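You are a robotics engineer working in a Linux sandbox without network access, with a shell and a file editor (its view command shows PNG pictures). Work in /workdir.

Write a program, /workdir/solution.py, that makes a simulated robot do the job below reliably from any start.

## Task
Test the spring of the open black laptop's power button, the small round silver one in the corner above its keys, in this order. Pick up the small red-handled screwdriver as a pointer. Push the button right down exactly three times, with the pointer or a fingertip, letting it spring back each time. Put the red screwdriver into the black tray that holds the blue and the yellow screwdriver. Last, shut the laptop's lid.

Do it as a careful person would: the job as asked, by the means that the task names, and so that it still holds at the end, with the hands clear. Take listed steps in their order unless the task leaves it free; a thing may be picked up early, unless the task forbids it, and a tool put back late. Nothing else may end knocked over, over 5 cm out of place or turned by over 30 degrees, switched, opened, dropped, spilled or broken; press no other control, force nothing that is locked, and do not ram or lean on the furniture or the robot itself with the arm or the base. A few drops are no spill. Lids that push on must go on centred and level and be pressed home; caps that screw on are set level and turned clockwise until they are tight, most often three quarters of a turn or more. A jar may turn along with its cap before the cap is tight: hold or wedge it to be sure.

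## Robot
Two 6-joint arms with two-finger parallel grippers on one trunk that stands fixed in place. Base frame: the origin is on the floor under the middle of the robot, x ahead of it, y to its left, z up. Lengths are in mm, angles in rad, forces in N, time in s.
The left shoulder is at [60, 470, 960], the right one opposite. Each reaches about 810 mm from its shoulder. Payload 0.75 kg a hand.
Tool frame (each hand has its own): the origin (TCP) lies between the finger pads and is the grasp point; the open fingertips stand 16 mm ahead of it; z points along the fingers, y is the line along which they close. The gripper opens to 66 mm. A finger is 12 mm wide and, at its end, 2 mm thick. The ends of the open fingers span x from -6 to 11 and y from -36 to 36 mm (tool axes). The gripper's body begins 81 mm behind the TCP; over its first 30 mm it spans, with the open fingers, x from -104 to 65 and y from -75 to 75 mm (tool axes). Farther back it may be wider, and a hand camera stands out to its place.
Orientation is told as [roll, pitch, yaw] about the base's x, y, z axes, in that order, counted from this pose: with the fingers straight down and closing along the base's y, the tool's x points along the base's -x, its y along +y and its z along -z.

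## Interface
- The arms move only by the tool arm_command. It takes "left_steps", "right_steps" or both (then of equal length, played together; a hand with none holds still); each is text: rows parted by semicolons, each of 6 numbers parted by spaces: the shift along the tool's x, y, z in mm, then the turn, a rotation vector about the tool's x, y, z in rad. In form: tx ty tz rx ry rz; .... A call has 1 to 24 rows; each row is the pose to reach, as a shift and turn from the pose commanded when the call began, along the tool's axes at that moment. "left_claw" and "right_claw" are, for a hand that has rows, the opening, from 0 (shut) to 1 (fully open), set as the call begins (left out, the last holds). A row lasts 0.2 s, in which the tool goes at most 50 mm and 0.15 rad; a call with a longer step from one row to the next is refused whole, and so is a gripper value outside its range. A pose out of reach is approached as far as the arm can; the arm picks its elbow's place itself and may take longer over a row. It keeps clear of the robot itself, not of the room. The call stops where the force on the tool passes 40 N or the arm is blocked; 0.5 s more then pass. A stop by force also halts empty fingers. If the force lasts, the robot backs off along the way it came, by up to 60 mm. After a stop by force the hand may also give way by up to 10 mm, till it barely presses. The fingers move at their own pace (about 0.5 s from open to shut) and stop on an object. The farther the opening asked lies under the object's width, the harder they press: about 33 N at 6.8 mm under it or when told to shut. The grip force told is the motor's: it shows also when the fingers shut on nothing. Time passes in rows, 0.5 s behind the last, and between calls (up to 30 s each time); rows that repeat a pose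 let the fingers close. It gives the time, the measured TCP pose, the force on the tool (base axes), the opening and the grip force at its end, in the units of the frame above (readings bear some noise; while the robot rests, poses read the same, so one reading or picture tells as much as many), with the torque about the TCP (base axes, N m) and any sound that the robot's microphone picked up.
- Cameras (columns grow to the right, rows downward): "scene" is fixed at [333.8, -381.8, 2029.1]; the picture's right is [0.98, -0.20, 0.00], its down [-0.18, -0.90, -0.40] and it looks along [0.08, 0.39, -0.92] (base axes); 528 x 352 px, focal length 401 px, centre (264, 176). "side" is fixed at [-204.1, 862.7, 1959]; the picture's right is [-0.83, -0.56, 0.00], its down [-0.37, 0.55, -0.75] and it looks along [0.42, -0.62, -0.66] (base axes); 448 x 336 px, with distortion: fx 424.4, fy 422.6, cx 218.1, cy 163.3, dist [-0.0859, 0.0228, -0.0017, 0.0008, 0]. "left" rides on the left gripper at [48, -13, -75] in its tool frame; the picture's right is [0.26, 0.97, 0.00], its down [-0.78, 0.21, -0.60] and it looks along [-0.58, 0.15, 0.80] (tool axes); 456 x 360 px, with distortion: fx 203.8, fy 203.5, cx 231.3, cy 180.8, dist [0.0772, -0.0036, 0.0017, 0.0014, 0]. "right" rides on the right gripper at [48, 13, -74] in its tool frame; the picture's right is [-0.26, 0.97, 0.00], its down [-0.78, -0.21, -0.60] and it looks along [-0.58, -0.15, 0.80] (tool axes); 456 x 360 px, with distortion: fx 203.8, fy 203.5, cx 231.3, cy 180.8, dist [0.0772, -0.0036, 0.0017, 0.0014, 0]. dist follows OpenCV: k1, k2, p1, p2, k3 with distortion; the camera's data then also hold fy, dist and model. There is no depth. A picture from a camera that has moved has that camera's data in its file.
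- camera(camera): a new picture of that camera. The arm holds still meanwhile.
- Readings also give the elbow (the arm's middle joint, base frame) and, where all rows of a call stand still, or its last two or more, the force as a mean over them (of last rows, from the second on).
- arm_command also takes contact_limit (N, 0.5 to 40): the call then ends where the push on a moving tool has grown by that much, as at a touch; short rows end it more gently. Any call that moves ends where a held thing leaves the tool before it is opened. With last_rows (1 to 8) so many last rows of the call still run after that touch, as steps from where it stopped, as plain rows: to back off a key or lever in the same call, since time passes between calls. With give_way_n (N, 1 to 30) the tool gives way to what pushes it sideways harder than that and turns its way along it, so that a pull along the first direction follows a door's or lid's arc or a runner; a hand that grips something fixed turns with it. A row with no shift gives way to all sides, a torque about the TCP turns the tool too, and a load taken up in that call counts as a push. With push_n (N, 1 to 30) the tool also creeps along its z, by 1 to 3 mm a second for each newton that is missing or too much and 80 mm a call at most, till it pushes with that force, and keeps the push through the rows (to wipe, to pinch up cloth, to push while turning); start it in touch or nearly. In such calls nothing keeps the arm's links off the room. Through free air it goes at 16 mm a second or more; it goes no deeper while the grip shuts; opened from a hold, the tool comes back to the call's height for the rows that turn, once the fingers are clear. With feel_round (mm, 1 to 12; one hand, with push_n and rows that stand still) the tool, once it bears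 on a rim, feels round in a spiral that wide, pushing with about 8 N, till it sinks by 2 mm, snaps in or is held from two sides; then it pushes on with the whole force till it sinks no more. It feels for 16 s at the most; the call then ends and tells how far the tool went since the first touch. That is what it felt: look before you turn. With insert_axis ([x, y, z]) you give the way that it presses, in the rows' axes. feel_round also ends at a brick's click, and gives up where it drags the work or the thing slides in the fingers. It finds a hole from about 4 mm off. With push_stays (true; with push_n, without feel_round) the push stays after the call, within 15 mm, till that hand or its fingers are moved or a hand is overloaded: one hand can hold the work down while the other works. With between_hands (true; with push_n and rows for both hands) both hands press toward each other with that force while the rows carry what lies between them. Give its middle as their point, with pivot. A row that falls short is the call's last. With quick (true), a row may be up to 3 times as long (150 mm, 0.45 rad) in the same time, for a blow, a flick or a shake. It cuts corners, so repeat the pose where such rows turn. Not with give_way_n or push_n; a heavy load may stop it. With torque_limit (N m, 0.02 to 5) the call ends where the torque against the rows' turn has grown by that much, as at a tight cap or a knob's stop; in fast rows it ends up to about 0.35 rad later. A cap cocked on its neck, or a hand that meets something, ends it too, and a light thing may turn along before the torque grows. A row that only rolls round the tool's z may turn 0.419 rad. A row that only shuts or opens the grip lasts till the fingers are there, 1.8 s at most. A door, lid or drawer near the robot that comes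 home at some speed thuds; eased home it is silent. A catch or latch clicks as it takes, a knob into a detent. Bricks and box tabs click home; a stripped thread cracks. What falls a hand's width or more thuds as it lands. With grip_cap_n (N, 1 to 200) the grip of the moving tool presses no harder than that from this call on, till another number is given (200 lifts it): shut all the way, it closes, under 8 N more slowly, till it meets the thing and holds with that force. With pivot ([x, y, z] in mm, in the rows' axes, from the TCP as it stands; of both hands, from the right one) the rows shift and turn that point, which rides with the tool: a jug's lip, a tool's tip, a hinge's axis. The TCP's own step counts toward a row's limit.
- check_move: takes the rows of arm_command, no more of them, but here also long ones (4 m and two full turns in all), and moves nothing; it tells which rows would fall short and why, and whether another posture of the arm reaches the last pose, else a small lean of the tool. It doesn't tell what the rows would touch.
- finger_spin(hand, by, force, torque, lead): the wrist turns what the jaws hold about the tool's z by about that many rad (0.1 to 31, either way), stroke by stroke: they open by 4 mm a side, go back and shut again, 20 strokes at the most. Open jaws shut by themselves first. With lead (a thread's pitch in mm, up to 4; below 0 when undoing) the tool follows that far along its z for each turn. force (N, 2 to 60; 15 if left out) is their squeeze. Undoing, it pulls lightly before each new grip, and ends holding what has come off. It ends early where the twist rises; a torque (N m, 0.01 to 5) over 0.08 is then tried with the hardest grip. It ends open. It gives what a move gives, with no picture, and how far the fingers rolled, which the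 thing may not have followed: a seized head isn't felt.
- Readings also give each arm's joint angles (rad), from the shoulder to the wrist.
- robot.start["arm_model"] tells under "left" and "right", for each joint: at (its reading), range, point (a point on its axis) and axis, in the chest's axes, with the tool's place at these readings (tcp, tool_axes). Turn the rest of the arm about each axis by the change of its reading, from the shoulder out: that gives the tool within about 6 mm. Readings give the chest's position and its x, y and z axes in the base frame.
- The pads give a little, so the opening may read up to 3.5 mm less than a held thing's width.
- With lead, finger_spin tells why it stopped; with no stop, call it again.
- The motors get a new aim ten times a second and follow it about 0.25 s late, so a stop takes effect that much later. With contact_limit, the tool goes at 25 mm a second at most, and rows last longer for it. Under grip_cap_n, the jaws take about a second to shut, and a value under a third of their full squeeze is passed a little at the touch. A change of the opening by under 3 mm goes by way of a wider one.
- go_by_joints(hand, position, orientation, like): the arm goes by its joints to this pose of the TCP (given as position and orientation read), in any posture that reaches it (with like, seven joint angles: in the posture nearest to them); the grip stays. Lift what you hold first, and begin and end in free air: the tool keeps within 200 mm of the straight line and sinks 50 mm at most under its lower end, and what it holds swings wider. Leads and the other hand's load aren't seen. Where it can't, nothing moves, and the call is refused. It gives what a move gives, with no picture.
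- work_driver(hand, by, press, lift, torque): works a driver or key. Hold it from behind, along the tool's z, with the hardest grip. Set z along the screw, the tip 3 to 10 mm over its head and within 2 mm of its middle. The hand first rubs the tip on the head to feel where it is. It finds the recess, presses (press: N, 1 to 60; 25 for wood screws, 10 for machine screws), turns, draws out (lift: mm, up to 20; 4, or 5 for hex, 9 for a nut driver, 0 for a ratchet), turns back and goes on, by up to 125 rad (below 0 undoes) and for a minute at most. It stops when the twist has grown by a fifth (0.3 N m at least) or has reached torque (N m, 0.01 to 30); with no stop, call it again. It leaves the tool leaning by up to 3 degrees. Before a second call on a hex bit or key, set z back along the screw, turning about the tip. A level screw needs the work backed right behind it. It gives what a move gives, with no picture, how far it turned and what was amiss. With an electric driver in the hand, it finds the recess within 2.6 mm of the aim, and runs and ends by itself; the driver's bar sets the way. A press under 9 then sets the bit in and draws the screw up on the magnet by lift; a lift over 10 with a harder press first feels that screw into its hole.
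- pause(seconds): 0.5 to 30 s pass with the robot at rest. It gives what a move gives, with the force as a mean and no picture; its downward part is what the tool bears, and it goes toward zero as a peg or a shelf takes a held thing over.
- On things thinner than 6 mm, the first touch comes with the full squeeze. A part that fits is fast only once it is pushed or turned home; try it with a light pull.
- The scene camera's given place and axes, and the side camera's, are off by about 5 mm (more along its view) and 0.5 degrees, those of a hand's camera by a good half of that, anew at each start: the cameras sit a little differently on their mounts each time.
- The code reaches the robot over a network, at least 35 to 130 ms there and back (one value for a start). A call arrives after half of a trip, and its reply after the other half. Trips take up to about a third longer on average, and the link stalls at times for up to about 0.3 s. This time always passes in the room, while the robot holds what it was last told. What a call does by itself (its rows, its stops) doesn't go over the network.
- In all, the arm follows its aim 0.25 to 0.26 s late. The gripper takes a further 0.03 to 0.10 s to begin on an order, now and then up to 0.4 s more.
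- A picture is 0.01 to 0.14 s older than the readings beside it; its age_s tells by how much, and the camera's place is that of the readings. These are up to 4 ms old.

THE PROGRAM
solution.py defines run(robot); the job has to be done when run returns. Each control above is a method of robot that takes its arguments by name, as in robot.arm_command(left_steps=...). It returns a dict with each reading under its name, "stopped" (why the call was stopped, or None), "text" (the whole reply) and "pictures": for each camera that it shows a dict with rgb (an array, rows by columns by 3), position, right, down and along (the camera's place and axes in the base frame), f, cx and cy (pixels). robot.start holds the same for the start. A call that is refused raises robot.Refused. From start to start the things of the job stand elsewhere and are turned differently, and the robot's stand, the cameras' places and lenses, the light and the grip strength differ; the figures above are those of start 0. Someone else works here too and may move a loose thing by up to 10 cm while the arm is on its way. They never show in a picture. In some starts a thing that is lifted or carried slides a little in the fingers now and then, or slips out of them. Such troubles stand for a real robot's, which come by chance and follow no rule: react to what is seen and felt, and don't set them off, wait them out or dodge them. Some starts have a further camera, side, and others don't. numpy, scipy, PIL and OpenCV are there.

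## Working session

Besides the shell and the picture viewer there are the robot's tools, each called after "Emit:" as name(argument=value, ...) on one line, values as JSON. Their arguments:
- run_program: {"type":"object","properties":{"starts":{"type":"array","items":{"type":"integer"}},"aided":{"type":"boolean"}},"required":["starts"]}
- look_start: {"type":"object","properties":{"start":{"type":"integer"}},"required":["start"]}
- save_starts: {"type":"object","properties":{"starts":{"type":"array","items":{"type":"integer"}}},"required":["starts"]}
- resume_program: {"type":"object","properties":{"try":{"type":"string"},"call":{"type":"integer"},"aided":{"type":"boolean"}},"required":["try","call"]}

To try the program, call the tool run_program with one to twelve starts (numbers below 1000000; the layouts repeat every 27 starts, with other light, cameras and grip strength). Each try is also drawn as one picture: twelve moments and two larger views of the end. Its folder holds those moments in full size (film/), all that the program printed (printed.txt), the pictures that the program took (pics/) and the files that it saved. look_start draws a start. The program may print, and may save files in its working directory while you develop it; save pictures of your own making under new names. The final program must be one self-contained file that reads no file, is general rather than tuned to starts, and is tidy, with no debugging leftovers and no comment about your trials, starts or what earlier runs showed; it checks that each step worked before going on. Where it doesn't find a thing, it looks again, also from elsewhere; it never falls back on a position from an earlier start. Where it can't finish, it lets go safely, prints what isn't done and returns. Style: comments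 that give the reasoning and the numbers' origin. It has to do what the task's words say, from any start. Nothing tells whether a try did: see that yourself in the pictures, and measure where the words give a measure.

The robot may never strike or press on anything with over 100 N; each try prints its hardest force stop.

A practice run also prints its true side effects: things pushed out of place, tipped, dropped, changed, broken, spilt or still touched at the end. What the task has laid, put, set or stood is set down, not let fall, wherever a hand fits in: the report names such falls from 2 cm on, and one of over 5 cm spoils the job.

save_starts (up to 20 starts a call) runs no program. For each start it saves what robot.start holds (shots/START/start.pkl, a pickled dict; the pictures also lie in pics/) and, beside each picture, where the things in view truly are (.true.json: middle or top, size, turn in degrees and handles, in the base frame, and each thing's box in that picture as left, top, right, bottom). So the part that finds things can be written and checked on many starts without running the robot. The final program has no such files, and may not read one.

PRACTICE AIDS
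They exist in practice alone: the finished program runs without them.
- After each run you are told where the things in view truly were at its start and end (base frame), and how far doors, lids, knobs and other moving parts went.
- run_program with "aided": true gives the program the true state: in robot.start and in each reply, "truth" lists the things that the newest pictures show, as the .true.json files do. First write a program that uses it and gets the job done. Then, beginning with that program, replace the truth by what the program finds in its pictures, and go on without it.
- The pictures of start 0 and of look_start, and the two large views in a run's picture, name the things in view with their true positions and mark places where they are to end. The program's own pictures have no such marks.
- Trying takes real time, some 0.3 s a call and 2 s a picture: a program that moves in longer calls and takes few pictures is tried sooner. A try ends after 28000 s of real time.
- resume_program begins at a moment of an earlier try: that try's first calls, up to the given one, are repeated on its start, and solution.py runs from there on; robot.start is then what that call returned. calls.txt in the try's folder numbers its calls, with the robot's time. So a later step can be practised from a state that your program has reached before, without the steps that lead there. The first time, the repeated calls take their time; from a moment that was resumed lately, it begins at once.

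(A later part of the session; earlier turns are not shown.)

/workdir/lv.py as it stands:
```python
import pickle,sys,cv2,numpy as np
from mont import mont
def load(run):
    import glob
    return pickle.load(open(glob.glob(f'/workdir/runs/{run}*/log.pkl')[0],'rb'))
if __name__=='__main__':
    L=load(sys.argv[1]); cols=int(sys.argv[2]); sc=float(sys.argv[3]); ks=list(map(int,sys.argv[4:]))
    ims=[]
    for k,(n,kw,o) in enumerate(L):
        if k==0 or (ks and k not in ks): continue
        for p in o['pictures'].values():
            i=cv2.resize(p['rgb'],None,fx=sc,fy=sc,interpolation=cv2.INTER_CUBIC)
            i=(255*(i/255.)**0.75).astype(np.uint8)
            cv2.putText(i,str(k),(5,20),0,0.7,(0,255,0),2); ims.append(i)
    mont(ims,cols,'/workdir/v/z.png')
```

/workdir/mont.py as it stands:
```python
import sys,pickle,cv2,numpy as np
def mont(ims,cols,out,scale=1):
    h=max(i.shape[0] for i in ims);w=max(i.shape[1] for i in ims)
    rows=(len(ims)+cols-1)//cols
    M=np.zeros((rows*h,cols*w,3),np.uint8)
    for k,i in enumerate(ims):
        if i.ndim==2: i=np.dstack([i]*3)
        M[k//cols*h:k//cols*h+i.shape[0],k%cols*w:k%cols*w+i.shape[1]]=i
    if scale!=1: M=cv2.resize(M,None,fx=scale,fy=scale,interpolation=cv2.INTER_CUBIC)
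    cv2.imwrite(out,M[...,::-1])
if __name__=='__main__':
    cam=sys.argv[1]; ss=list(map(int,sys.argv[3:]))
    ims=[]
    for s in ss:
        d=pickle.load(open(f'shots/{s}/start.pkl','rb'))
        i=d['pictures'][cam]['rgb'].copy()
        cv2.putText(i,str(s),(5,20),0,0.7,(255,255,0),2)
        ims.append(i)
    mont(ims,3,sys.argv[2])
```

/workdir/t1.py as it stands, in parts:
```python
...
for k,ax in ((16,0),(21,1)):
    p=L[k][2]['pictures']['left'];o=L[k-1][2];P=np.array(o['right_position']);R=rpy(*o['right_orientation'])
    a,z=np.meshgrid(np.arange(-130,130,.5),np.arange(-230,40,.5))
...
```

Emit:
run_program(starts=[0,4,5,12,19,22,26,20], aided=true)

```text
start 0: the program ran to its end; ended at 189 s after 112 calls; force stops 0; side effects: plastic offcut t71 on the floor; plastic offcut t71 was pushed out of place; plastic offcut t71 was dropped, not set down; picture: runs/012_start0/film.png
truly, at the start (base frame, mm): precision screwdriver middle [631.0, -293.0, 887.0], turned -150.0 degrees; screwdriver tray top [544.0, -124.0, 884.0], turned 95.0 degrees; laptop lid middle [533.0, 200.0, 1017.0], turned to 85.3 degrees (shut 0.0, open 120.0); edge connector strip middle [498.0, 391.0, 881.0], turned -114.0 degrees; scrubbing brush middle [497.0, 700.0, 922.0], turned 0.0 degrees; memory board middle [589.0, 441.0, 881.0], turned 2.0 degrees; laptop middle [434.0, 193.0, 894.0], turned -86.0 degrees; plastic offcut middle [453.0, -174.0, 922.0], turned 40.0 degrees; coax socket middle [638.0, 420.0, 885.0], turned -76.0 degrees
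truly, at the end (base frame, mm): precision screwdriver middle [524.0, -153.0, 906.0], turned -76.0 degrees; screwdriver tray top [540.0, -125.0, 884.0], turned 95.0 degrees; laptop lid middle [431.0, 193.0, 912.0], turned to -0.0 degrees (shut 0.0, open 120.0); scrubbing brush middle [497.0, 700.0, 922.0], turned 0.0 degrees; memory board middle [589.0, 441.0, 881.0], turned 2.0 degrees; laptop middle [433.0, 193.0, 894.0], turned -87.0 degrees; coax socket middle [638.0, 420.0, 885.0], turned -76.0 degrees; coax socket middle [653.0, 399.0, 885.0], turned -76.0 degrees; precision screwdriver middle [542.0, -139.0, 891.0], turned 91.0 degrees; board fragment middle [700.0, -400.0, 884.0], turned -90.0 degrees; flex offcut middle [689.0, -620.0, 888.0], turned 44.0 degrees; screwdriver tray middle [540.0, -125.0, 900.0], turned 91.0 degrees; plastic offcut middle [703.0, 455.0, 891.0], turned -76.0 degrees; repair mat middle [572.0, 190.0, 881.0], turned -106.0 degrees
truly, parts that move: laptop lid turns from 0 (shut) to 120 (open) degrees: 85.3 at the start, -0 to 85.3 on the way, -0 at the end; disk eraser switch turns from -22 (shut) to 22 (open) degrees: -22 at the start, -22 to -22 on the way, -22 at the end; erase button slides from 0 (shut) to 3 (open) mm: -0 at the start, -0 to -0 on the way, -0 at the end; laptop power button slides from 0 (shut) to 1 (open) mm: -0 at the start, -0 to -0 on the way, -0 at the end

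start 4: the program ran to its end; ended at 198 s after 109 calls; force stops 0; side effects: none; picture: runs/012_start4/film.png
truly, at the start (base frame, mm): precision screwdriver middle [705.0, -350.0, 887.0], turned 44.0 degrees; screwdriver tray top [532.0, -191.0, 884.0], turned -90.0 degrees; laptop lid middle [533.0, 100.0, 1017.0], turned to 85.3 degrees (shut 0.0, open 120.0); scrubbing brush middle [497.0, 600.0, 922.0], turned 0.0 degrees; vice screw bar middle [335.0, 790.0, 926.0], turned to 0.0 degrees (shut 0.0, open -200.0); vice jaw middle [410.0, 790.0, 950.0], slid to 0.0 (shut 0.0, open 80.0); memory board middle [589.0, 341.0, 881.0], turned 2.0 degrees; precision screwdriver middle [530.0, -229.0, 891.0], turned -93.0 degrees
truly, at the end (base frame, mm): precision screwdriver middle [529.0, -202.0, 891.0], turned 86.0 degrees; screwdriver tray top [532.0, -191.0, 884.0], turned -90.0 degrees; laptop lid middle [431.0, 93.0, 912.0], turned to -0.0 degrees (shut 0.0, open 120.0); scrubbing brush middle [497.0, 600.0, 922.0], turned 0.0 degrees; vice jaw middle [410.0, 790.0, 950.0], slid to 0.0 (shut 0.0, open 80.0); vice screw bar middle [335.0, 790.0, 926.0], turned to 0.0 degrees (shut 0.0, open -200.0); memory board middle [589.0, 341.0, 881.0], turned 2.0 degrees; precision screwdriver middle [530.0, -229.0, 891.0], turned -93.0 degrees; screwdriver tray middle [532.0, -191.0, 900.0], turned -93.0 degrees; precision screwdriver middle [533.0, -177.0, 891.0], turned -93.0 degrees; board fragment middle [695.0, -515.0, 884.0], turned -90.0 degrees
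truly, parts that move: laptop lid turns from 0 (shut) to 120 (open) degrees: 85.3 at the start, -0 to 85.3 on the way, -0 at the end; vice screw bar turns from 0 (shut) to -200 (open) degrees: 0 at the start, 0 to 0 on the way, 0 at the end; vice jaw slides from 0 (shut) to 80 (open) mm: 0 at the start, 0 to 0 on the way, 0 at the end; disk eraser switch turns from -22 (shut) to 22 (open) degrees: -22 at the start, -22 to -22 on the way, -22 at the end; disk eraser drawer slides from 0 (shut) to 125 (open) mm: 0 at the start, 0 to 0 on the way, 0 at the end; erase button slides from 0 (shut) to 3 (open) mm: -0 at the start, -0 to -0 on the way, -0 at the end; laptop power button slides from 0 (shut) to 1 (open) mm: -0 at the start, -0 to 1.1 on the way, -0 at the end

start 5: the program ran to its end; ended at 144 s after 86 calls; force stops 0; side effects: none; picture: runs/012_start5/film.png
truly, at the start (base frame, mm): precision screwdriver middle [511.0, -337.0, 887.0], turned 87.0 degrees; screwdriver tray top [482.0, -241.0, 884.0], turned -90.0 degrees; laptop lid middle [483.0, 50.0, 1017.0], turned to 85.3 degrees (shut 0.0, open 120.0); scrubbing brush middle [447.0, 550.0, 922.0], turned 0.0 degrees; vice jaw middle [360.0, 740.0, 950.0], slid to 0.0 (shut 0.0, open 80.0); vice screw bar middle [285.0, 740.0, 926.0], turned to 0.0 degrees (shut 0.0, open -200.0); edge connector strip middle [448.0, 241.0, 881.0], turned -114.0 degrees; precision screwdriver middle [480.0, -279.0, 891.0], turned -93.0 degrees; screwdriver tray middle [482.0, -241.0, 900.0], turned -93.0 degrees; memory board middle [539.0, 291.0, 881.0], turned 2.0 degrees; spray bottle trigger middle [595.0, 748.0, 1105.0], turned to -0.0 degrees (shut 0.0, open 20.0); precision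 screwdriver middle [483.0, -227.0, 891.0], turned -93.0 degrees; coax socket middle [588.0, 270.0, 885.0], turned -76.0 degrees
truly, at the end (base frame, mm): precision screwdriver middle [479.0, -252.0, 891.0], turned 88.0 degrees; screwdriver tray top [482.0, -241.0, 884.0], turned -90.0 degrees; laptop lid middle [381.0, 42.0, 912.0], turned to -0.0 degrees (shut 0.0, open 120.0); scrubbing brush middle [447.0, 550.0, 922.0], turned 0.0 degrees; vice jaw middle [360.0, 740.0, 950.0], slid to 0.0 (shut 0.0, open 80.0); precision screwdriver middle [480.0, -279.0, 891.0], turned -93.0 degrees; screwdriver tray middle [482.0, -241.0, 900.0], turned -93.0 degrees; vice screw bar middle [285.0, 740.0, 926.0], turned to 0.0 degrees (shut 0.0, open -200.0); precision screwdriver middle [483.0, -227.0, 891.0], turned -93.0 degrees; memory board middle [539.0, 291.0, 881.0], turned 2.0 degrees; spray bottle trigger middle [595.0, 748.0, 1105.0], turned to -0.0 degrees (shut 0.0, open 20.0); board fragment middle [650.0, -550.0, 884.0], turned -90.0 degrees; antenna lead middle [392.0, -137.0, 870.0]; antenna lead middle [412.0, -142.0, 868.0]; coax socket middle [588.0, 270.0, 885.0], turned -76.0 degrees; plastic offcut middle [577.0, -199.0, 922.0], turned -145.0 degrees
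truly, parts that move: laptop lid turns from 0 (shut) to 120 (open) degrees: 85.3 at the start, -0 to 85.3 on the way, -0 at the end; vice jaw slides from 0 (shut) to 80 (open) mm: 0 at the start, 0 to 0 on the way, 0 at the end; vice screw bar turns from 0 (shut) to -200 (open) degrees: 0 at the start, 0 to 0 on the way, 0 at the end; spray bottle trigger turns from 0 (shut) to 20 (open) degrees: -0 at the start, -0 to -0 on the way, -0 at the end; laptop power button slides from 0 (shut) to 1 (open) mm: -0 at the start, -0 to 1.1 on the way, -0 at the end

start 12: the program ran to its end; ended at 164 s after 94 calls; force stops 0; side effects: none; picture: runs/012_start12/film.png
truly, at the start (base frame, mm): precision screwdriver middle [591.0, -378.0, 887.0], turned 16.0 degrees; screwdriver tray top [419.0, -282.0, 884.0], turned -51.0 degrees; laptop lid middle [433.0, 100.0, 1017.0], turned to 85.3 degrees (shut 0.0, open 120.0); scrubbing brush middle [397.0, 600.0, 922.0], turned 0.0 degrees; edge connector strip middle [398.0, 291.0, 881.0], turned -114.0 degrees; screwdriver tray middle [419.0, -282.0, 900.0], turned -55.0 degrees; precision screwdriver middle [441.0, -313.0, 891.0], turned -55.0 degrees; memory board middle [489.0, 341.0, 881.0], turned 2.0 degrees; precision screwdriver middle [411.0, -271.0, 891.0], turned -55.0 degrees; vice jaw middle [310.0, 790.0, 950.0], slid to 0.0 (shut 0.0, open 80.0); vice screw bar middle [235.0, 790.0, 926.0], turned to 0.0 degrees (shut 0.0, open -200.0); plastic offcut middle [467.0, -190.0, 922.0], turned -106.0 degrees; board fragment middle [600.0, -500.0, 884.0], turned -90.0 degrees; coax socket middle [589.0, 360.0, 885.0], turned -140.0 degrees; spray bottle trigger middle [545.0, 798.0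, 1105.0], turned to -0.0 degrees (shut 0.0, open 20.0); plastic offcut middle [603.0, 355.0, 891.0], turned -76.0 degrees
truly, at the end (base frame, mm): precision screwdriver middle [424.0, -287.0, 891.0], turned 126.0 degrees; screwdriver tray top [417.0, -279.0, 884.0], turned -52.0 degrees; laptop lid middle [331.0, 93.0, 912.0], turned to -0.0 degrees (shut 0.0, open 120.0); scrubbing brush middle [397.0, 600.0, 922.0], turned 0.0 degrees; screwdriver tray middle [417.0, -279.0, 900.0], turned -55.0 degrees; precision screwdriver middle [435.0, -305.0, 891.0], turned -55.0 degrees; precision screwdriver middle [410.0, -269.0, 891.0], turned -55.0 degrees; memory board middle [489.0, 341.0, 881.0], turned 2.0 degrees; board fragment middle [600.0, -500.0, 884.0], turned -90.0 degrees; plastic offcut middle [466.0, -188.0, 922.0], turned -107.0 degrees; vice jaw middle [310.0, 790.0, 950.0], slid to 0.0 (shut 0.0, open 80.0); vice screw bar middle [235.0, 790.0, 926.0], turned to 0.0 degrees (shut 0.0, open -200.0); board fragment middle [631.0, 388.0, 884.0], turned -137.0 degrees; monitor socket middle [670.0, -465.0, 886.0], turned -23.0 degrees; disk eraser switch middle [707.0, -544.0, 974.0], turned to -22.0 degrees (shut -22.0, open 22.0); board fragment middle [567.0, -193.0, 896.0], turned 131.0 degrees
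truly, parts that move: laptop lid turns from 0 (shut) to 120 (open) degrees: 85.3 at the start, -0 to 85.3 on the way, -0 at the end; vice jaw slides from 0 (shut) to 80 (open) mm: 0 at the start, 0 to 0 on the way, 0 at the end; vice screw bar turns from 0 (shut) to -200 (open) degrees: 0 at the start, 0 to 0 on the way, 0 at the end; spray bottle trigger turns from 0 (shut) to 20 (open) degrees: -0 at the start, -0 to -0 on the way, -0 at the end; laptop power button slides from 0 (shut) to 1 (open) mm: -0 at the start, -0 to 1.1 on the way, -0 at the end; disk eraser switch turns from -22 (shut) to 22 (open) degrees: -22 at the start, -22 to -22 on the way, -22 at the end

start 19: the program ran to its end; ended at 186 s after 110 calls; force stops 0; side effects: none; picture: runs/012_start19/film.png
truly, at the start (base frame, mm): precision screwdriver middle [386.0, -486.0, 887.0], turned -103.0 degrees; screwdriver tray top [432.0, -291.0, 884.0], turned -90.0 degrees; laptop lid middle [433.0, -1.0, 1017.0], turned to 85.3 degrees (shut 0.0, open 120.0); scrubbing brush middle [397.0, 500.0, 922.0], turned 0.0 degrees; vice jaw middle [310.0, 690.0, 950.0], slid to 0.0 (shut 0.0, open 80.0); vice screw bar middle [235.0, 690.0, 926.0], turned to 0.0 degrees (shut 0.0, open -200.0); screwdriver tray middle [432.0, -291.0, 900.0], turned -93.0 degrees; precision screwdriver middle [430.0, -329.0, 891.0], turned -93.0 degrees; antenna lead middle [342.0, -187.0, 870.0]; precision screwdriver middle [433.0, -277.0, 891.0], turned -93.0 degrees; antenna lead middle [363.0, -193.0, 868.0]; edge connector strip middle [398.0, 191.0, 881.0], turned -114.0 degrees; memory board middle [489.0, 241.0, 881.0], turned 2.0 degrees; spray bottle middle [545.0, 735.0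, 1015.0], turned 90.0 degrees; plastic offcut middle [527.0, -249.0, 922.0], turned -145.0 degrees; salvaged transformer middle [660.0, 470.0, 892.0], turned -78.0 degrees
truly, at the end (base frame, mm): precision screwdriver middle [429.0, -302.0, 891.0], turned 84.0 degrees; screwdriver tray top [432.0, -293.0, 884.0], turned -90.0 degrees; laptop lid middle [331.0, -7.0, 912.0], turned to -0.0 degrees (shut 0.0, open 120.0); scrubbing brush middle [397.0, 500.0, 922.0], turned 0.0 degrees; precision screwdriver middle [429.0, -332.0, 891.0], turned -94.0 degrees; vice jaw middle [310.0, 690.0, 950.0], slid to 0.0 (shut 0.0, open 80.0); screwdriver tray middle [432.0, -293.0, 900.0], turned -93.0 degrees; precision screwdriver middle [433.0, -275.0, 891.0], turned -94.0 degrees; plastic offcut middle [526.0, -250.0, 922.0], turned -144.0 degrees; antenna lead middle [362.0, -192.0, 868.0]; board fragment middle [567.0, -293.0, 896.0], turned 131.0 degrees; board fragment middle [600.0, -600.0, 884.0], turned -90.0 degrees; memory board middle [489.0, 241.0, 881.0], turned 2.0 degrees; spray bottle middle [545.0, 735.0, 1015.0], turned 90.0 degrees; tuner can middle [585.0, -266.0, 888.0], turned -86.0 degrees; plastic gear middle [616.0, -295.0, 892.0], turned -91.0 degrees
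truly, parts that move: laptop lid turns from 0 (shut) to 120 (open) degrees: 85.3 at the start, -0 to 85.3 on the way, -0 at the end; vice jaw slides from 0 (shut) to 80 (open) mm: 0 at the start, 0 to 0 on the way, 0 at the end; vice screw bar turns from 0 (shut) to -200 (open) degrees: 0 at the start, 0 to 0 on the way, 0 at the end; laptop power button slides from 0 (shut) to 1 (open) mm: -0 at the start, -0 to -0 on the way, -0 at the end

start 22: the program ran to its end; ended at 151 s after 84 calls; force stops 0; side effects: none; picture: runs/012_start22/film.png
truly, at the start (base frame, mm): precision screwdriver middle [539.0, -488.0, 887.0], turned -31.0 degrees; screwdriver tray top [376.0, -261.0, 884.0], turned -79.0 degrees; laptop lid middle [433.0, 49.0, 1017.0], turned to 85.3 degrees (shut 0.0, open 120.0); scrubbing brush middle [397.0, 550.0, 922.0], turned 0.0 degrees; vice jaw middle [310.0, 740.0, 950.0], slid to 0.0 (shut 0.0, open 80.0); vice screw bar middle [235.0, 740.0, 926.0], turned to 0.0 degrees (shut 0.0, open -200.0); screwdriver tray middle [376.0, -261.0, 900.0], turned -82.0 degrees; edge connector strip middle [398.0, 241.0, 881.0], turned -114.0 degrees; precision screwdriver middle [374.0, -247.0, 891.0], turned -82.0 degrees; plastic offcut middle [461.0, -202.0, 922.0], turned -134.0 degrees; memory board middle [489.0, 291.0, 881.0], turned 2.0 degrees; precision screwdriver middle [381.0, -299.0, 891.0], turned -82.0 degrees; antenna lead middle [342.0, -137.0, 870.0]; antenna lead middle [363.0, -143.0, 868.0]; spray bottle middle [545.0, 785.0, 1015.0], turned 90.0 degrees; shielded socket middle [633.0, 352.0, 888.0], turned 93.0 degrees
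truly, at the end (base frame, mm): precision screwdriver middle [376.0, -270.0, 891.0], turned 100.0 degrees; screwdriver tray top [376.0, -258.0, 884.0], turned -80.0 degrees; laptop lid middle [331.0, 43.0, 912.0], turned to -0.0 degrees (shut 0.0, open 120.0); scrubbing brush middle [397.0, 550.0, 922.0], turned 0.0 degrees; precision screwdriver middle [380.0, -294.0, 891.0], turned -82.0 degrees; screwdriver tray middle [376.0, -258.0, 900.0], turned -83.0 degrees; precision screwdriver middle [373.0, -236.0, 891.0], turned -82.0 degrees; vice jaw middle [310.0, 740.0, 950.0], slid to 0.0 (shut 0.0, open 80.0); memory board middle [489.0, 291.0, 881.0], turned 2.0 degrees; plastic offcut middle [461.0, -200.0, 922.0], turned -135.0 degrees; vice screw bar middle [235.0, 740.0, 926.0], turned to 0.0 degrees (shut 0.0, open -200.0); board fragment middle [600.0, -550.0, 884.0], turned -90.0 degrees; board fragment middle [567.0, -243.0, 896.0], turned 131.0 degrees; antenna lead middle [362.0, -142.0, 868.0]; monitor socket middle [670.0, -515.0, 886.0], turned -23.0 degrees; salvaged transformer middle [660.0, 520.0, 892.0], turned -78.0 degrees
truly, parts that move: laptop lid turns from 0 (shut) to 120 (open) degrees: 85.3 at the start, -0 to 85.3 on the way, -0 at the end; vice jaw slides from 0 (shut) to 80 (open) mm: 0 at the start, 0 to 0 on the way, 0 at the end; vice screw bar turns from 0 (shut) to -200 (open) degrees: 0 at the start, 0 to 0 on the way, 0 at the end; disk eraser switch turns from -22 (shut) to 22 (open) degrees: -22 at the start, -22 to -22 on the way, -22 at the end; laptop power button slides from 0 (shut) to 1 (open) mm: -0 at the start, -0 to 1.1 on the way, -0 at the end

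start 26: the program ran to its end; ended at 21 s after 16 calls; force stops 0; side effects: none; picture: runs/012_start26/film.png
truly, at the start (base frame, mm): precision screwdriver middle [383.0, -409.0, 887.0], turned -169.0 degrees; screwdriver tray top [442.0, -205.0, 884.0], turned -87.0 degrees; laptop lid middle [433.0, 100.0, 1017.0], turned to 85.3 degrees (shut 0.0, open 120.0); scrubbing brush middle [397.0, 600.0, 922.0], turned 0.0 degrees; edge connector strip middle [398.0, 291.0, 881.0], turned -114.0 degrees; memory board middle [489.0, 341.0, 881.0], turned 2.0 degrees; vice jaw middle [310.0, 790.0, 950.0], slid to 0.0 (shut 0.0, open 80.0); precision screwdriver middle [442.0, -243.0, 891.0], turned -90.0 degrees; coax socket middle [560.0, 338.0, 885.0], turned -38.0 degrees; vice screw bar middle [235.0, 790.0, 926.0], turned to 0.0 degrees (shut 0.0, open -200.0); screwdriver tray middle [442.0, -205.0, 900.0], turned -90.0 degrees; board fragment middle [600.0, -500.0, 884.0], turned -90.0 degrees; coax socket middle [589.0, 360.0, 885.0], turned -140.0 degrees; spray bottle trigger middle [545.0, 798.0, 1105.0], turned to -0.0 degrees (shut 0.0, open 20.0); plastic offcut middle [603.0, 355.0, 891.0], turned -76.0 degrees; precision screwdriver middle [442.0, -191.0, 891.0], turned -90.0 degrees
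truly, at the end (base frame, mm): precision screwdriver middle [387.0, -409.0, 887.0], turned -163.0 degrees; screwdriver tray top [442.0, -205.0, 884.0], turned -87.0 degrees; laptop lid middle [433.0, 100.0, 1017.0], turned to 85.3 degrees (shut 0.0, open 120.0); board fragment middle [600.0, -500.0, 884.0], turned -90.0 degrees; precision screwdriver middle [442.0, -243.0, 891.0], turned -90.0 degrees; screwdriver tray middle [442.0, -205.0, 900.0], turned -90.0 degrees; precision screwdriver middle [442.0, -191.0, 891.0], turned -90.0 degrees; monitor socket middle [670.0, -465.0, 886.0], turned -23.0 degrees; scrubbing brush middle [397.0, 600.0, 922.0], turned 0.0 degrees; board fragment middle [567.0, -193.0, 896.0], turned 131.0 degrees; plastic offcut middle [534.0, -158.0, 922.0], turned -142.0 degrees; choke coil middle [636.0, -233.0, 883.0], turned 98.0 degrees; disk eraser switch middle [707.0, -544.0, 974.0], turned to -22.0 degrees (shut -22.0, open 22.0); flex offcut middle [589.0, -720.0, 888.0], turned 44.0 degrees; plastic gear middle [617.0, -195.0, 892.0], turned -91.0 degrees; screening can middle [617.0, -195.0, 884.0], turned -91.0 degrees
truly, parts that move: laptop lid turns from 0 (shut) to 120 (open) degrees: 85.3 at the start, 85.3 to 85.3 on the way, 85.3 at the end; vice jaw slides from 0 (shut) to 80 (open) mm: 0 at the start, 0 to 0 on the way, 0 at the end; vice screw bar turns from 0 (shut) to -200 (open) degrees: 0 at the start, 0 to 0 on the way, 0 at the end; spray bottle trigger turns from 0 (shut) to 20 (open) degrees: -0 at the start, -0 to -0 on the way, -0 at the end; disk eraser switch turns from -22 (shut) to 22 (open) degrees: -22 at the start, -22 to -22 on the way, -22 at the end
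Traceback (most recent call last):
  File "solution.py", line 777, in run
    Aided(Spy(robot)).run()
    ~~~~~~~~~~~~~~~~~~~~~^^
  File "solution.py", line 701, in run
    self.pick_up()
    ~~~~~~~~~~~~^^
  File "solution.py", line 582, in pick_up
    self.right.lift(15)
    ~~~~~~~~~~~~~~~^^^^
  File "solution.py", line 308, in lift
    self.stroke(height + max(slack, 0), step=6.0)
    ~~~~~~~~~~~^^^^^^^^^^^^^^^^^^^^^^^^^^^^^^^^^^
  File "solution.py", line 281, in stroke
    return self.send([self.aim + change * k / count for k in range(1, count + 1)])
           ~~~~~~~~~^^^^^^^^^^^^^^^^^^^^^^^^^^^^^^^^^^^^^^^^^^^^^^^^^^^^^^^^^^^^^^
  File "solution.py", line 255, in send
    self.check_grip()
    ~~~~~~~~~~~~~~~^^
  File "solution.py", line 264, in check_grip
    raise Dropped
<run_path>.Dropped

start 20: the program ran to its end; ended at 168 s after 94 calls; force stops 0; side effects: none; picture: runs/012_start20/film.png
truly, at the start (base frame, mm): precision screwdriver middle [546.0, -345.0, 887.0], turned -113.0 degrees; screwdriver tray top [520.0, -213.0, 884.0], turned -71.0 degrees; laptop lid middle [533.0, 100.0, 1017.0], turned to 85.3 degrees (shut 0.0, open 120.0); scrubbing brush middle [497.0, 600.0, 922.0], turned 0.0 degrees; vice screw bar middle [335.0, 790.0, 926.0], turned to 0.0 degrees (shut 0.0, open -200.0); vice jaw middle [410.0, 790.0, 950.0], slid to 0.0 (shut 0.0, open 80.0); memory board middle [589.0, 341.0, 881.0], turned 2.0 degrees; screwdriver tray middle [520.0, -213.0, 900.0], turned -75.0 degrees; precision screwdriver middle [530.0, -250.0, 891.0], turned -74.0 degrees
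truly, at the end (base frame, mm): precision screwdriver middle [520.0, -222.0, 891.0], turned 107.0 degrees; screwdriver tray top [520.0, -216.0, 884.0], turned -70.0 degrees; laptop lid middle [431.0, 93.0, 912.0], turned to -0.0 degrees (shut 0.0, open 120.0); scrubbing brush middle [497.0, 600.0, 922.0], turned 0.0 degrees; precision screwdriver middle [533.0, -260.0, 891.0], turned -74.0 degrees; screwdriver tray middle [520.0, -216.0, 900.0], turned -74.0 degrees; precision screwdriver middle [518.0, -207.0, 891.0], turned -74.0 degrees; board fragment middle [700.0, -500.0, 884.0], turned -90.0 degrees; coax socket middle [689.0, 360.0, 885.0], turned -140.0 degrees
truly, parts that move: laptop lid turns from 0 (shut) to 120 (open) degrees: 85.3 at the start, -0 to 85.3 on the way, -0 at the end; vice screw bar turns from 0 (shut) to -200 (open) degrees: 0 at the start, 0 to 0 on the way, 0 at the end; vice jaw slides from 0 (shut) to 80 (open) mm: 0 at the start, 0 to 0 on the way, 0 at the end; disk eraser switch turns from -22 (shut) to 22 (open) degrees: -22 at the start, -22 to -22 on the way, -22 at the end; laptop power button slides from 0 (shut) to 1 (open) mm: -0 at the start, -0 to 1.1 on the way, -0 at the end
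```

```bash
cd /workdir; for s in 0 19 26; do echo == $s; grep -v stroke runs/012_start$s/notes.txt | sed 's/qerr.*gap/gap/' | cut -c1-150; done; for s in 4 5 12 22 20; do echo == $s; grep -E "pressed|pointer|shut|!!|closed" runs/012_start$s/notes.txt | sed 's/qerr.*gap/gap/' | cut -c1-110; done
```

```text
== 0
[1] grip True (35.00 5 -12 0) 20.67
[1] travel right 2 -76.82
[4] grip True (35.00 5 -12 0) 17.00
[4] homing 100 0.00 0.00 t=8 at [ 623.7 -333.7  994.9] err [ 0.1 -0.3 -0.3] ang 0.3 gap 30.0
[6] grip True (35.00 5 -12 0) 17.01
[6] homing 30 0.00 0.00 t=10 at [ 642.2 -329.7  926.6] err [-0.5  0.8 -0.4] ang 0.4 gap 30.0
[8] grip True (35.00 5 -12 0) 17.01
[8] homing 12 0.00 0.00 t=11 at [ 646.8 -331.3  909.4] err [ 0.1 -1.3 -0.1] ang 0.2 gap 30.0
[12] down t=17 at [ 648.6 -330.9  900.2] err [-0.8 -1.2  2.4] ang 0.4 gap 30.3
[14] shut t=18 at [ 648.1 -330.7  899.6] err [-1.3 -1.   1.8] ang 0.5 gap 12.0
[17] pointer (60 25 -30 12.43)
[17] travel right 3 5.36
[21] approach 55 t=31 at [493.2  29.7 966.9] err [-0.1 -3.2 -4.9] ang 1.3 gap 12.0
[23] approach 20 t=33 at [507.2  60.  957.6] err [-0.2 -1.3 -3.4] ang 0.6 gap 12.0
[25] approach 0 t=34 at [514.8  77.  950.9] err [-0.6 -0.6 -2.6] ang 0.6 gap 11.7
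[35] pressed 0 t=45 at [513.6  78.9 934.1] err [ -1.8   1.3 -10.4] ang 1.7 gap 11.7
[38] lifted 0 t=48 at [513.2  78.8 942.9] err [ -2.2   1.2 -11.6] ang 1.4 gap 11.7
[46] pressed 0 t=61 at [514.8  78.9 934. ] err [ -0.6   1.3 -10.5] ang 1.5 gap 11.7
[49] lifted 0 t=64 at [514.4  79.1 945.2] err [-1.   1.5 -9.3] ang 0.9 gap 11.7
[57] pressed 0 t=76 at [514.7  79.  934. ] err [ -0.7   1.4 -10.5] ang 1.4 gap 11.7
[60] lifted 0 t=80 at [514.5  79.3 947.9] err [-0.9  1.7 -6.6] ang 0.7 gap 11.7
[68] pressed 0 t=92 at [514.7  78.4 933.7] err [ -0.7   0.8 -10.8] ang 1.5 gap 11.7
[71] lifted 0 t=97 at [513.8  78.7 946.2] err [-1.6  1.1 -8.3] ang 1.1 gap 11.7
[72] travel right 2 -22.12
[77] tray 50 t=113 at [ 471.9 -136.7  942.6] err [-30.5 -26.1 -11.3] ang 0.9 gap 11.7
[79] tray 18 t=114 at [ 478.1 -133.4  929.5] err [-24.3 -22.8   7.6] ang 1.3 gap 12.0
[81] down t=117 at [ 484.2 -131.4  927.2] err [-18.2 -20.8  23.3] ang 2.6 gap 12.0
[86]    !! None ['heard: thud']
[87] travel right 2 4.93
[88] travel left 3 -19.45
[92] behind t=141 at [ 585.5  331.3 1091.1] err [-0.9  0.4 -2.7] ang 0.5 gap 0.0
[101]    !! None ['heard: thud']
[106] closed t=178 at [452.5 317.9 931.6] err [ 0.  -0.3 -0.7] ang 1.5 gap 0.0
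[109] travel left 2 -82.79
== 19
[1] grip True (35.00 5 0 0) 12.17
[1] travel right 3 -84.55
[5] grip True (35.00 5 0 0) 5.02
[5] homing 100 0.00 0.00 t=12 at [ 414.7 -494.5  994.6] err [-2.9 -1.2 -1.5] ang 0.6 gap 30.1
[7] grip True (35.00 5 0 0) 5.01
[7] homing 30 0.00 0.00 t=14 at [ 422.1 -493.4  926.1] err [-1.4  1.3 -0.2] ang 0.6 gap 30.1
[9] grip True (35.00 5 0 0) 5.00
[9] homing 12 0.00 0.00 t=16 at [ 423.6 -493.6  907.2] err [-1.4  1.4 -1.2] ang 0.3 gap 30.1
[14] down t=23 at [ 423.5 -494.2  896.4] err [-2.6  1.  -0.1] ang 0.9 gap 29.8
[16] shut t=25 at [ 423.3 -495.   896.3] err [-2.8  0.2 -0.2] ang 0.9 gap 12.0
[18] pointer (60 30 -30 10.34)
[18] travel right 4 -0.29
[22] approach 55 t=38 at [ 394.3 -156.5  976.8] err [-1.4  0.8 -0. ] ang 0.4 gap 12.2
[24] approach 20 t=40 at [ 408.9 -130.4  964.2] err [-0.3 -0.2  0.9] ang 0.2 gap 12.2
[26] approach 0 t=41 at [ 415.5 -114.4  953. ] err [-1.4  0.2 -1.3] ang 0.3 gap 12.2
[35] pressed 0 t=51 at [ 417.6 -113.1  939.6] err [ 0.7  1.5 -5.7] ang 1.5 gap 12.2
[37] lifted 0 t=53 at [ 417.7 -113.2  951.9] err [ 0.8  1.4 -3.4] ang 0.3 gap 12.2
[45] pressed 0 t=64 at [ 417.7 -113.6  939.6] err [ 0.8  1.  -5.7] ang 1.6 gap 12.2
[47] lifted 0 t=66 at [ 418.1 -112.6  953.1] err [ 1.2  2.  -2.2] ang 0.2 gap 12.0
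[55] pressed 0 t=77 at [ 417.5 -112.8  939.7] err [ 0.6  1.8 -5.6] ang 1.6 gap 12.2
[57] lifted 0 t=80 at [ 417.3 -113.1  954.5] err [ 0.4  1.5 -0.8] ang 0.2 gap 12.2
[67] pressed 0 t=93 at [ 418.4 -113.1  939.7] err [ 1.5  1.5 -5.6] ang 1.5 gap 12.2
[69] lifted 0 t=95 at [ 418.3 -112.3  953.3] err [ 1.4  2.3 -2. ] ang 0.1 gap 12.2
[70] travel right 4 -27.92
[75] tray 50 t=112 at [ 393.8 -300.8  950.7] err [ 0.8 -0.4  0.4] ang 0.7 gap 12.2
[77] tray 18 t=114 at [ 391.4 -302.3  919.1] err [-1.6 -1.9  0.8] ang 0.4 gap 12.2
[82] down t=120 at [ 391.5 -300.2  899.5] err [-1.5  0.2 -0.8] ang 0.9 gap 12.2
[87] travel right 2 -6.54
[88] travel left 2 -21.15
[92] behind t=139 at [ 484.8  131.  1090.2] err [-1.6  0.1 -3.6] ang 0.6 gap 0.0
[100]    !! None ['heard: thud']
[104] closed t=175 at [353.8 119.5 934.3] err [1.3 1.3 2. ] ang 0.5 gap 0.0
[107] travel left 2 -79.79
== 26
[1] grip True (35.00 0 0 0) 3.41
[1] travel right 2 -87.11
[4] grip True (35.00 0 0 0) 0.01
[4] homing 100 0.00 0.00 t=7 at [ 388.7 -450.3  996.7] err [-2.3 -0.1  0.7] ang 0.2 gap 30.1
[6] grip True (35.00 0 0 0) 0.00
[6] homing 30 0.00 0.00 t=9 at [ 390.3 -450.   926.7] err [-0.7  0.2  0.7] ang 0.2 gap 30.1
[8] grip True (35.00 0 0 0) 0.01
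[8] homing 12 0.00 0.00 t=11 at [ 390.  -450.   909.3] err [-1.   0.2  1.3] ang 0.2 gap 30.1
[13] down t=18 at [ 389.2 -450.2  896.1] err [-1.8  0.   0.1] ang 0.9 gap 30.2
[15] shut t=19 at [ 389.3 -450.   895.9] err [-1.7  0.2 -0.1] ang 0.8 gap 11.9
== 4
[15] shut t=22 at [ 658.8 -306.7  897.3] err [-1.3 -1.2 -0.5] ang 0.4 gap 12.2
[39] shut t=63 at [ 576.8 -477.   896.3] err [-3.6  1.3  0.3] ang 0.6 gap 12.2
[41] pointer (55 30 -30 8.03)
[56]    !! None ['heard: click']
[57] pressed 1 t=90 at [519.7 -14.1 937.3] err [-0.1  1.5 -2.3] ang 0.7 gap 11.9
[65]    !! None ['heard: click']
[66] pressed 2 t=103 at [520.  -14.2 937.4] err [ 0.2  1.4 -2.2] ang 0.7 gap 11.9
[68]    !! None ['heard: click']
[103] closed t=186 at [450.9 218.4 937.1] err [-1.6  0.2  4.8] ang 0.3 gap 0.0
== 5
[13] shut t=14 at [ 467.4 -338.3  899.5] err [-1.5 -1.2  2.2] ang 0.4 gap 12.0
[15] pointer (55 30 -30 9.81)
[27]    !! None ['heard: click']
[28] pressed 1 t=35 at [469.  -66.4 944.5] err [1.2 0.5 1.7] ang 0.5 gap 12.0
[30]    !! None ['heard: click']
[37]    !! None ['heard: click']
[38] pressed 3 t=49 at [469.4 -64.9 944.3] err [1.6 2.  1.5] ang 0.5 gap 12.0
[80] closed t=133 at [403.3 168.5 927.8] err [ 0.8  0.3 -4.5] ang 1.7 gap 0.0
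== 12
[14] shut t=17 at [ 576.7 -337.6  896. ] err [-2.7  0.   0. ] ang 1.0 gap 11.7
[17] pointer (65 25 -30 8.01)
[32]    !! None ['heard: click']
[33] pressed 1 t=48 at [418.2 -17.6 941.9] err [0.9 0.4 0.4] ang 0.9 gap 11.7
[40]    !! None ['heard: click']
[41] pressed 2 t=59 at [418.1 -16.9 941.7] err [0.8 1.1 0.2] ang 0.9 gap 11.7
[48]    !! None ['heard: click']
[49] pressed 3 t=70 at [418.6 -16.2 942. ] err [1.3 1.8 0.5] ang 0.8 gap 11.7
[88] closed t=152 at [353.1 217.8 930.6] err [ 0.6 -0.4 -1.7] ang 1.8 gap 0.0
== 22
[14] shut t=18 at [ 558.7 -450.7  896.4] err [-1.9  1.3  0.4] ang 0.8 gap 11.7
[17] pointer (60 30 -30 9.20)
[33]    !! None ['heard: click']
[34] pressed 1 t=52 at [419.7 -62.8 942.4] err [1.4 1.4 0.4] ang 0.8 gap 11.7
[41]    !! None ['heard: click']
[42] pressed 2 t=63 at [419.7 -62.9 942.4] err [1.4 1.3 0.4] ang 0.9 gap 11.7
[44]    !! None ['heard: click']
[73]    !! None ['heard: thud']
[78] closed t=140 at [353.7 169.2 935.6] err [1.2 1.  3.3] ang 0.8 gap 0.0
== 20
[16] shut t=25 at [ 583.2 -361.7  896.2] err [-1.5 -0.3  0.2] ang 0.7 gap 12.1
[19] pointer (60 25 -40 13.94)
[33]    !! None ['heard: click']
[34] pressed 1 t=50 at [512.3 -13.3 938.2] err [ 0.1  0.4 -2.3] ang 1.0 gap 12.1
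[41]    !! None ['heard: click']
[42] pressed 2 t=61 at [512.1 -12.9 938.3] err [-0.1  0.8 -2.2] ang 1.0 gap 12.1
[51]    !! None ['heard: click']
[52] pressed 3 t=75 at [512.3 -12.7 938.2] err [ 0.1  1.  -2.3] ang 1.0 gap 12.1
[88] closed t=156 at [453.6 218.3 941.9] err [1.1 0.1 9.6] ang 0.5 gap 0.0
```

```bash
cd /workdir && python3 lv.py 012_start0 7 0.6
```

```text
(no output)
```

View /workdir/v/z.png

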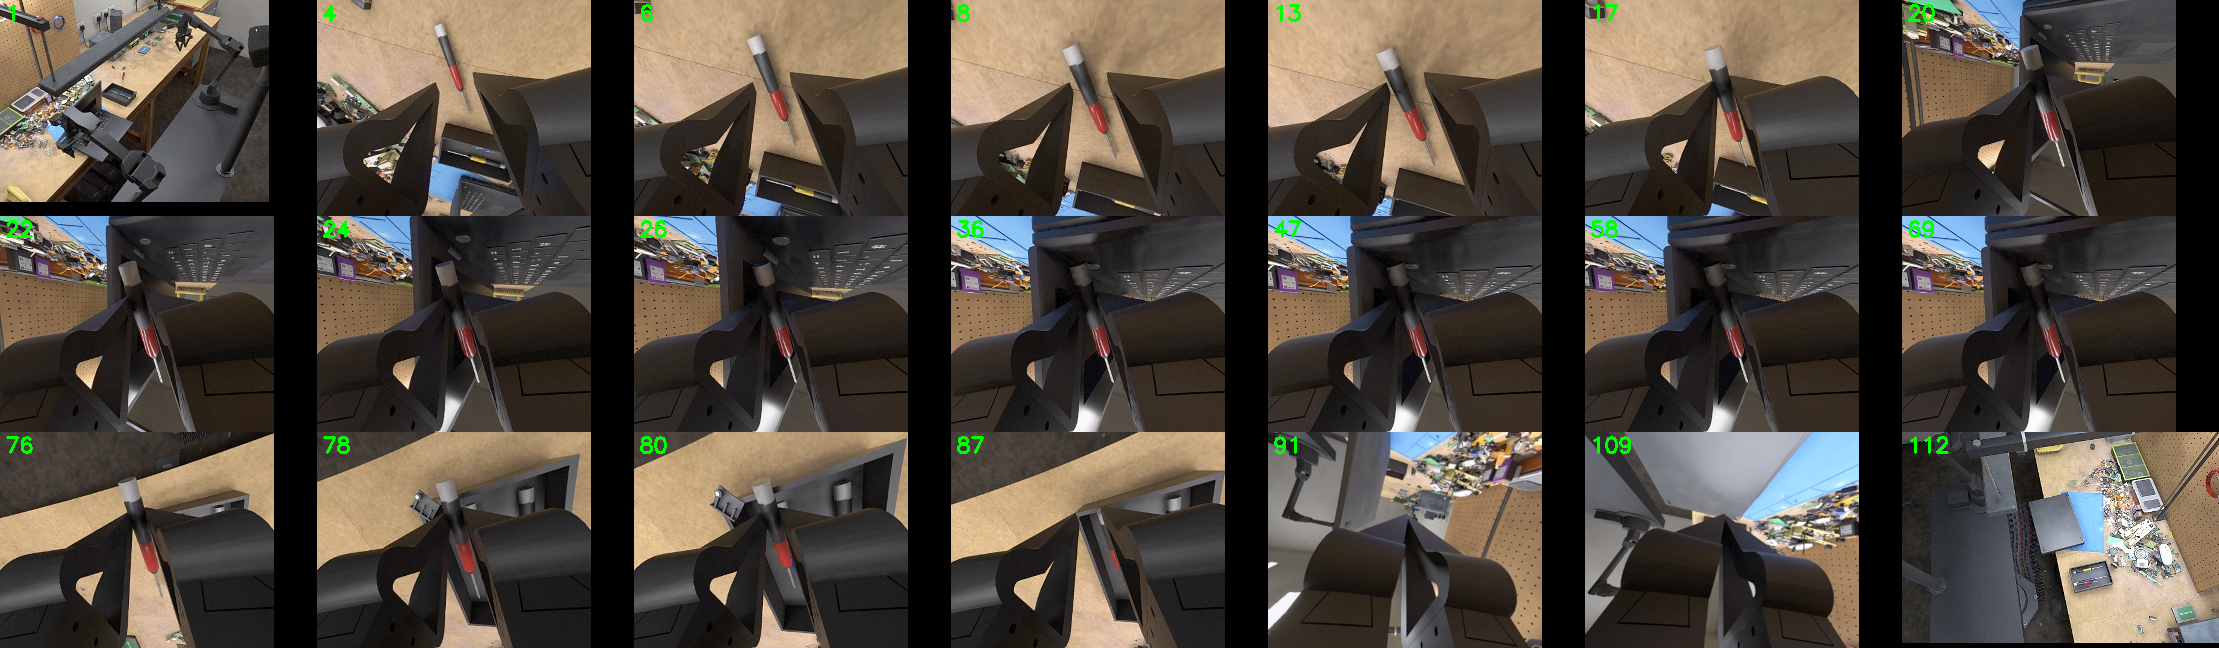

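```bash
cd /workdir && python3 - <<'E'
from lv import *
for run,ks in (('012_start5',range(23,42)),('012_start22',range(38,48)),('012_start4',range(62,71))):
    L=load(run);print(run)
    for k in ks:
        n,kw,o=L[k]
        b=[t.get('now') for t in o.get('truth',[]) if 'power' in t['name']]
        print(k,n,len(kw.get('right_steps','').split(';')),o.get('clock'),o.get('right_position'),o.get('right_force'),b,[l for l in o['text'].splitlines() if 'heard' in l])
L=load('012_start5')
print(L[30][1]);print(L[30][2]['text'][:900])
ims=[]
for run in('012_start5','012_start22','012_start4','012_start12','012_start20'):
    L=load(run)
    P=[(k,o['pictures']['right']['rgb']) for k,(n,kw,o) in enumerate(L) if k and 'right' in o['pictures']]
    i=[j for j,(k,p) in enumerate(P) if any(t=='laptop' for t,_ in L[k][2].get('kept',[]))][-1]
    for k,p in P[i:i+4]:
        p=(255*(p/255.)**.6).astype(np.uint8)[:, 100:380].copy();cv2.putText(p,run[9:]+':'+str(k),(5,20),0,.7,(0,255,0),2);ims.append(p)
mont(ims,8,'v/z.png')
E
```

```text
012_start5
23 arm_command 4 30.7 [467.4, -68.0, 950.7] [-12.3, -11.6, 2.4] [-0.0] []
24 camera 1 None None None [-0.0] []
25 arm_command 3 31.9 [468.6, -66.9, 948.6] [-7.6, -8.4, 4.2] [-0.0] []
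26 arm_command 3 33.0 [468.6, -67.0, 945.6] [-6.8, -6.4, 4.4] [-0.0] []
27 arm_command 3 34.2 [468.4, -66.8, 944.6] [-9.5, -8.2, 3.6] [1.1] ['heard: click']
28 arm_command 2 35.1 [469.0, -66.4, 944.5] [-6.4, -7.3, 7.3] [1.1] []
29 camera 1 None None None [1.1] []
30 arm_command 7 37.4 [469.0, -65.7, 950.5] [6.3, 5.2, -7.8] [-0.0] ['heard: click']
31 arm_command 3 38.5 [469.0, -65.7, 955.9] [6.3, 5.3, -8.7] [-0.0] []
32 arm_command 14 41.9 [469.0, -64.8, 956.4] [-3.9, -2.8, 5.6] [-0.0] []
33 arm_command 3 43.1 [469.0, -64.6, 953.9] [-4.4, -3.6, 2.1] [-0.0] []
34 arm_command 3 44.2 [468.9, -65.0, 950.8] [-6.1, -5.4, 2.2] [-0.0] []
35 arm_command 3 45.4 [468.2, -65.5, 947.6] [-5.6, -5.1, 2.9] [-0.0] []
36 arm_command 3 46.5 [468.8, -65.3, 945.7] [-2.8, -3.4, 5.1] [-0.0] []
37 arm_command 3 47.7 [468.4, -65.2, 944.2] [-6.9, -4.6, 4.9] [1.1] ['heard: click']
38 arm_command 2 48.6 [469.4, -64.9, 944.3] [-3.2, -3.1, 8.5] [1.1] []
39 camera 1 None None None [1.1] []
40 arm_command 7 50.6 [469.5, -64.9, 951.2] [12.6, 10.9, -6.2] [-0.0] []
41 arm_command 3 51.7 [468.9, -65.4, 952.8] [6.8, 6.4, -8.0] [-0.0] []
012_start22
38 arm_command 3 58.0 [419.9, -62.6, 950.4] [-6.3, -4.2, 2.3] [-0.0] []
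39 arm_command 3 59.2 [420.4, -62.5, 948.3] [-2.8, -0.3, 3.1] [-0.0] []
40 arm_command 3 60.3 [419.8, -62.9, 945.6] [-2.2, -2.6, 4.2] [-0.0] []
41 arm_command 3 61.6 [419.2, -63.1, 942.5] [-5.8, -5.1, 3.5] [1.0] ['heard: click']
42 arm_command 2 62.6 [419.7, -62.9, 942.4] [-1.3, -2.0, 5.0] [1.0] []
43 camera 1 None None None [1.0] []
44 arm_command 7 64.6 [420.4, -62.8, 952.1] [7.3, 6.1, -8.0] [-0.0] ['heard: click']
45 arm_command 10 67.2 [374.3, -149.9, 1020.5] [11.5, 10.2, -2.4] [-0.0] []
46 arm_command 20 72.2 [296.5, -218.9, 1026.6] [-10.3, -6.2, -6.4] [-0.0] []
47 arm_command 19 76.6 [335.2, -279.0, 1010.0] [-11.5, -8.5, -7.6] [-0.0] []
012_start4
62 arm_command 3 98.2 [520.2, -13.9, 945.5] [-0.5, -0.1, 4.9] [-0.0] []
63 arm_command 3 99.4 [520.0, -14.8, 939.9] [-7.4, -5.4, 4.1] [-0.0] []
64 arm_command 3 100.6 [520.1, -14.5, 938.6] [-8.0, -4.8, 4.3] [0.0] []
65 arm_command 3 101.7 [519.9, -14.6, 937.3] [-7.8, -6.2, 5.1] [1.1] ['heard: click']
66 arm_command 2 102.7 [520.0, -14.2, 937.4] [-2.6, -1.8, 5.3] [1.1] []
67 camera 1 None None None [1.1] []
68 arm_command 8 105.0 [520.1, -13.9, 943.7] [12.8, 10.2, -8.2] [-0.0] ['heard: click']
69 arm_command 3 106.2 [520.0, -13.7, 948.6] [14.5, 12.4, -6.8] [-0.0] []
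70 arm_command 10 108.8 [468.4, -97.9, 1014.5] [13.5, 11.4, -4.8] [-0.0] []
{'right_steps': '-4.21269 -2.42482 -2.72089 0.00595 -0.00713 -0.00286; -8.41271 -4.82131 -5.48611 0.01190 -0.01426 -0.00571; -12.59967 -7.18923 -8.29539 0.01785 -0.02139 -0.00857; -16.77316 -9.52836 -11.14847 0.02380 -0.02852 -0.01143; -20.93281 -11.83849 -14.04509 0.02974 -0.03564 -0.01429; -25.07821 -14.11939 -16.98496 0.03569 -0.04277 -0.01714; -25.07821 -14.11939 -16.98496 0.03569 -0.04277 -0.01714'}
clock: 37.4
left_position: [300.6, 470.3, 1157.9]
left_orientation: [0.0, 0.007, 0.0]
left_force: [-0.2, 0.1, 0.0]
left_torque: [0.01, 0.06, 0.0]
left_finger_gap: 65.9
left_gripper_force: 0.0
left_joint angles: [-0.002, -0.337, 0.0, 1.587, 0.0, 1.899, -0.002]
left_elbow: [17.0, 470.0, 1263.1]
right_position: [469.0, -65.7, 950.5]
right_orientation: [-0.716, -0.841, 1.883]
right_force: [6.3, 5.2, -7.8]
right_torque: [0.04, -0.02, -0.06]
right_finger_gap: 12.0
right_gripper_force: 24.7
right_joint angles: [0.679, 0.36, 0.0, 1.808, 1.712, 0.295, -2.426]
right_elbow: [186.2, -369.0, 1220.0]
right joints allow a turn about the tool's z of: [5.411, -0.524]
chest position: [0.1, -0.1, 960.1]
chest axes: [[1.0, 0.0, 0.0], [0.0, 1.0, 0.0], [0.0, 0.0, 1.0]]
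heard: click
```

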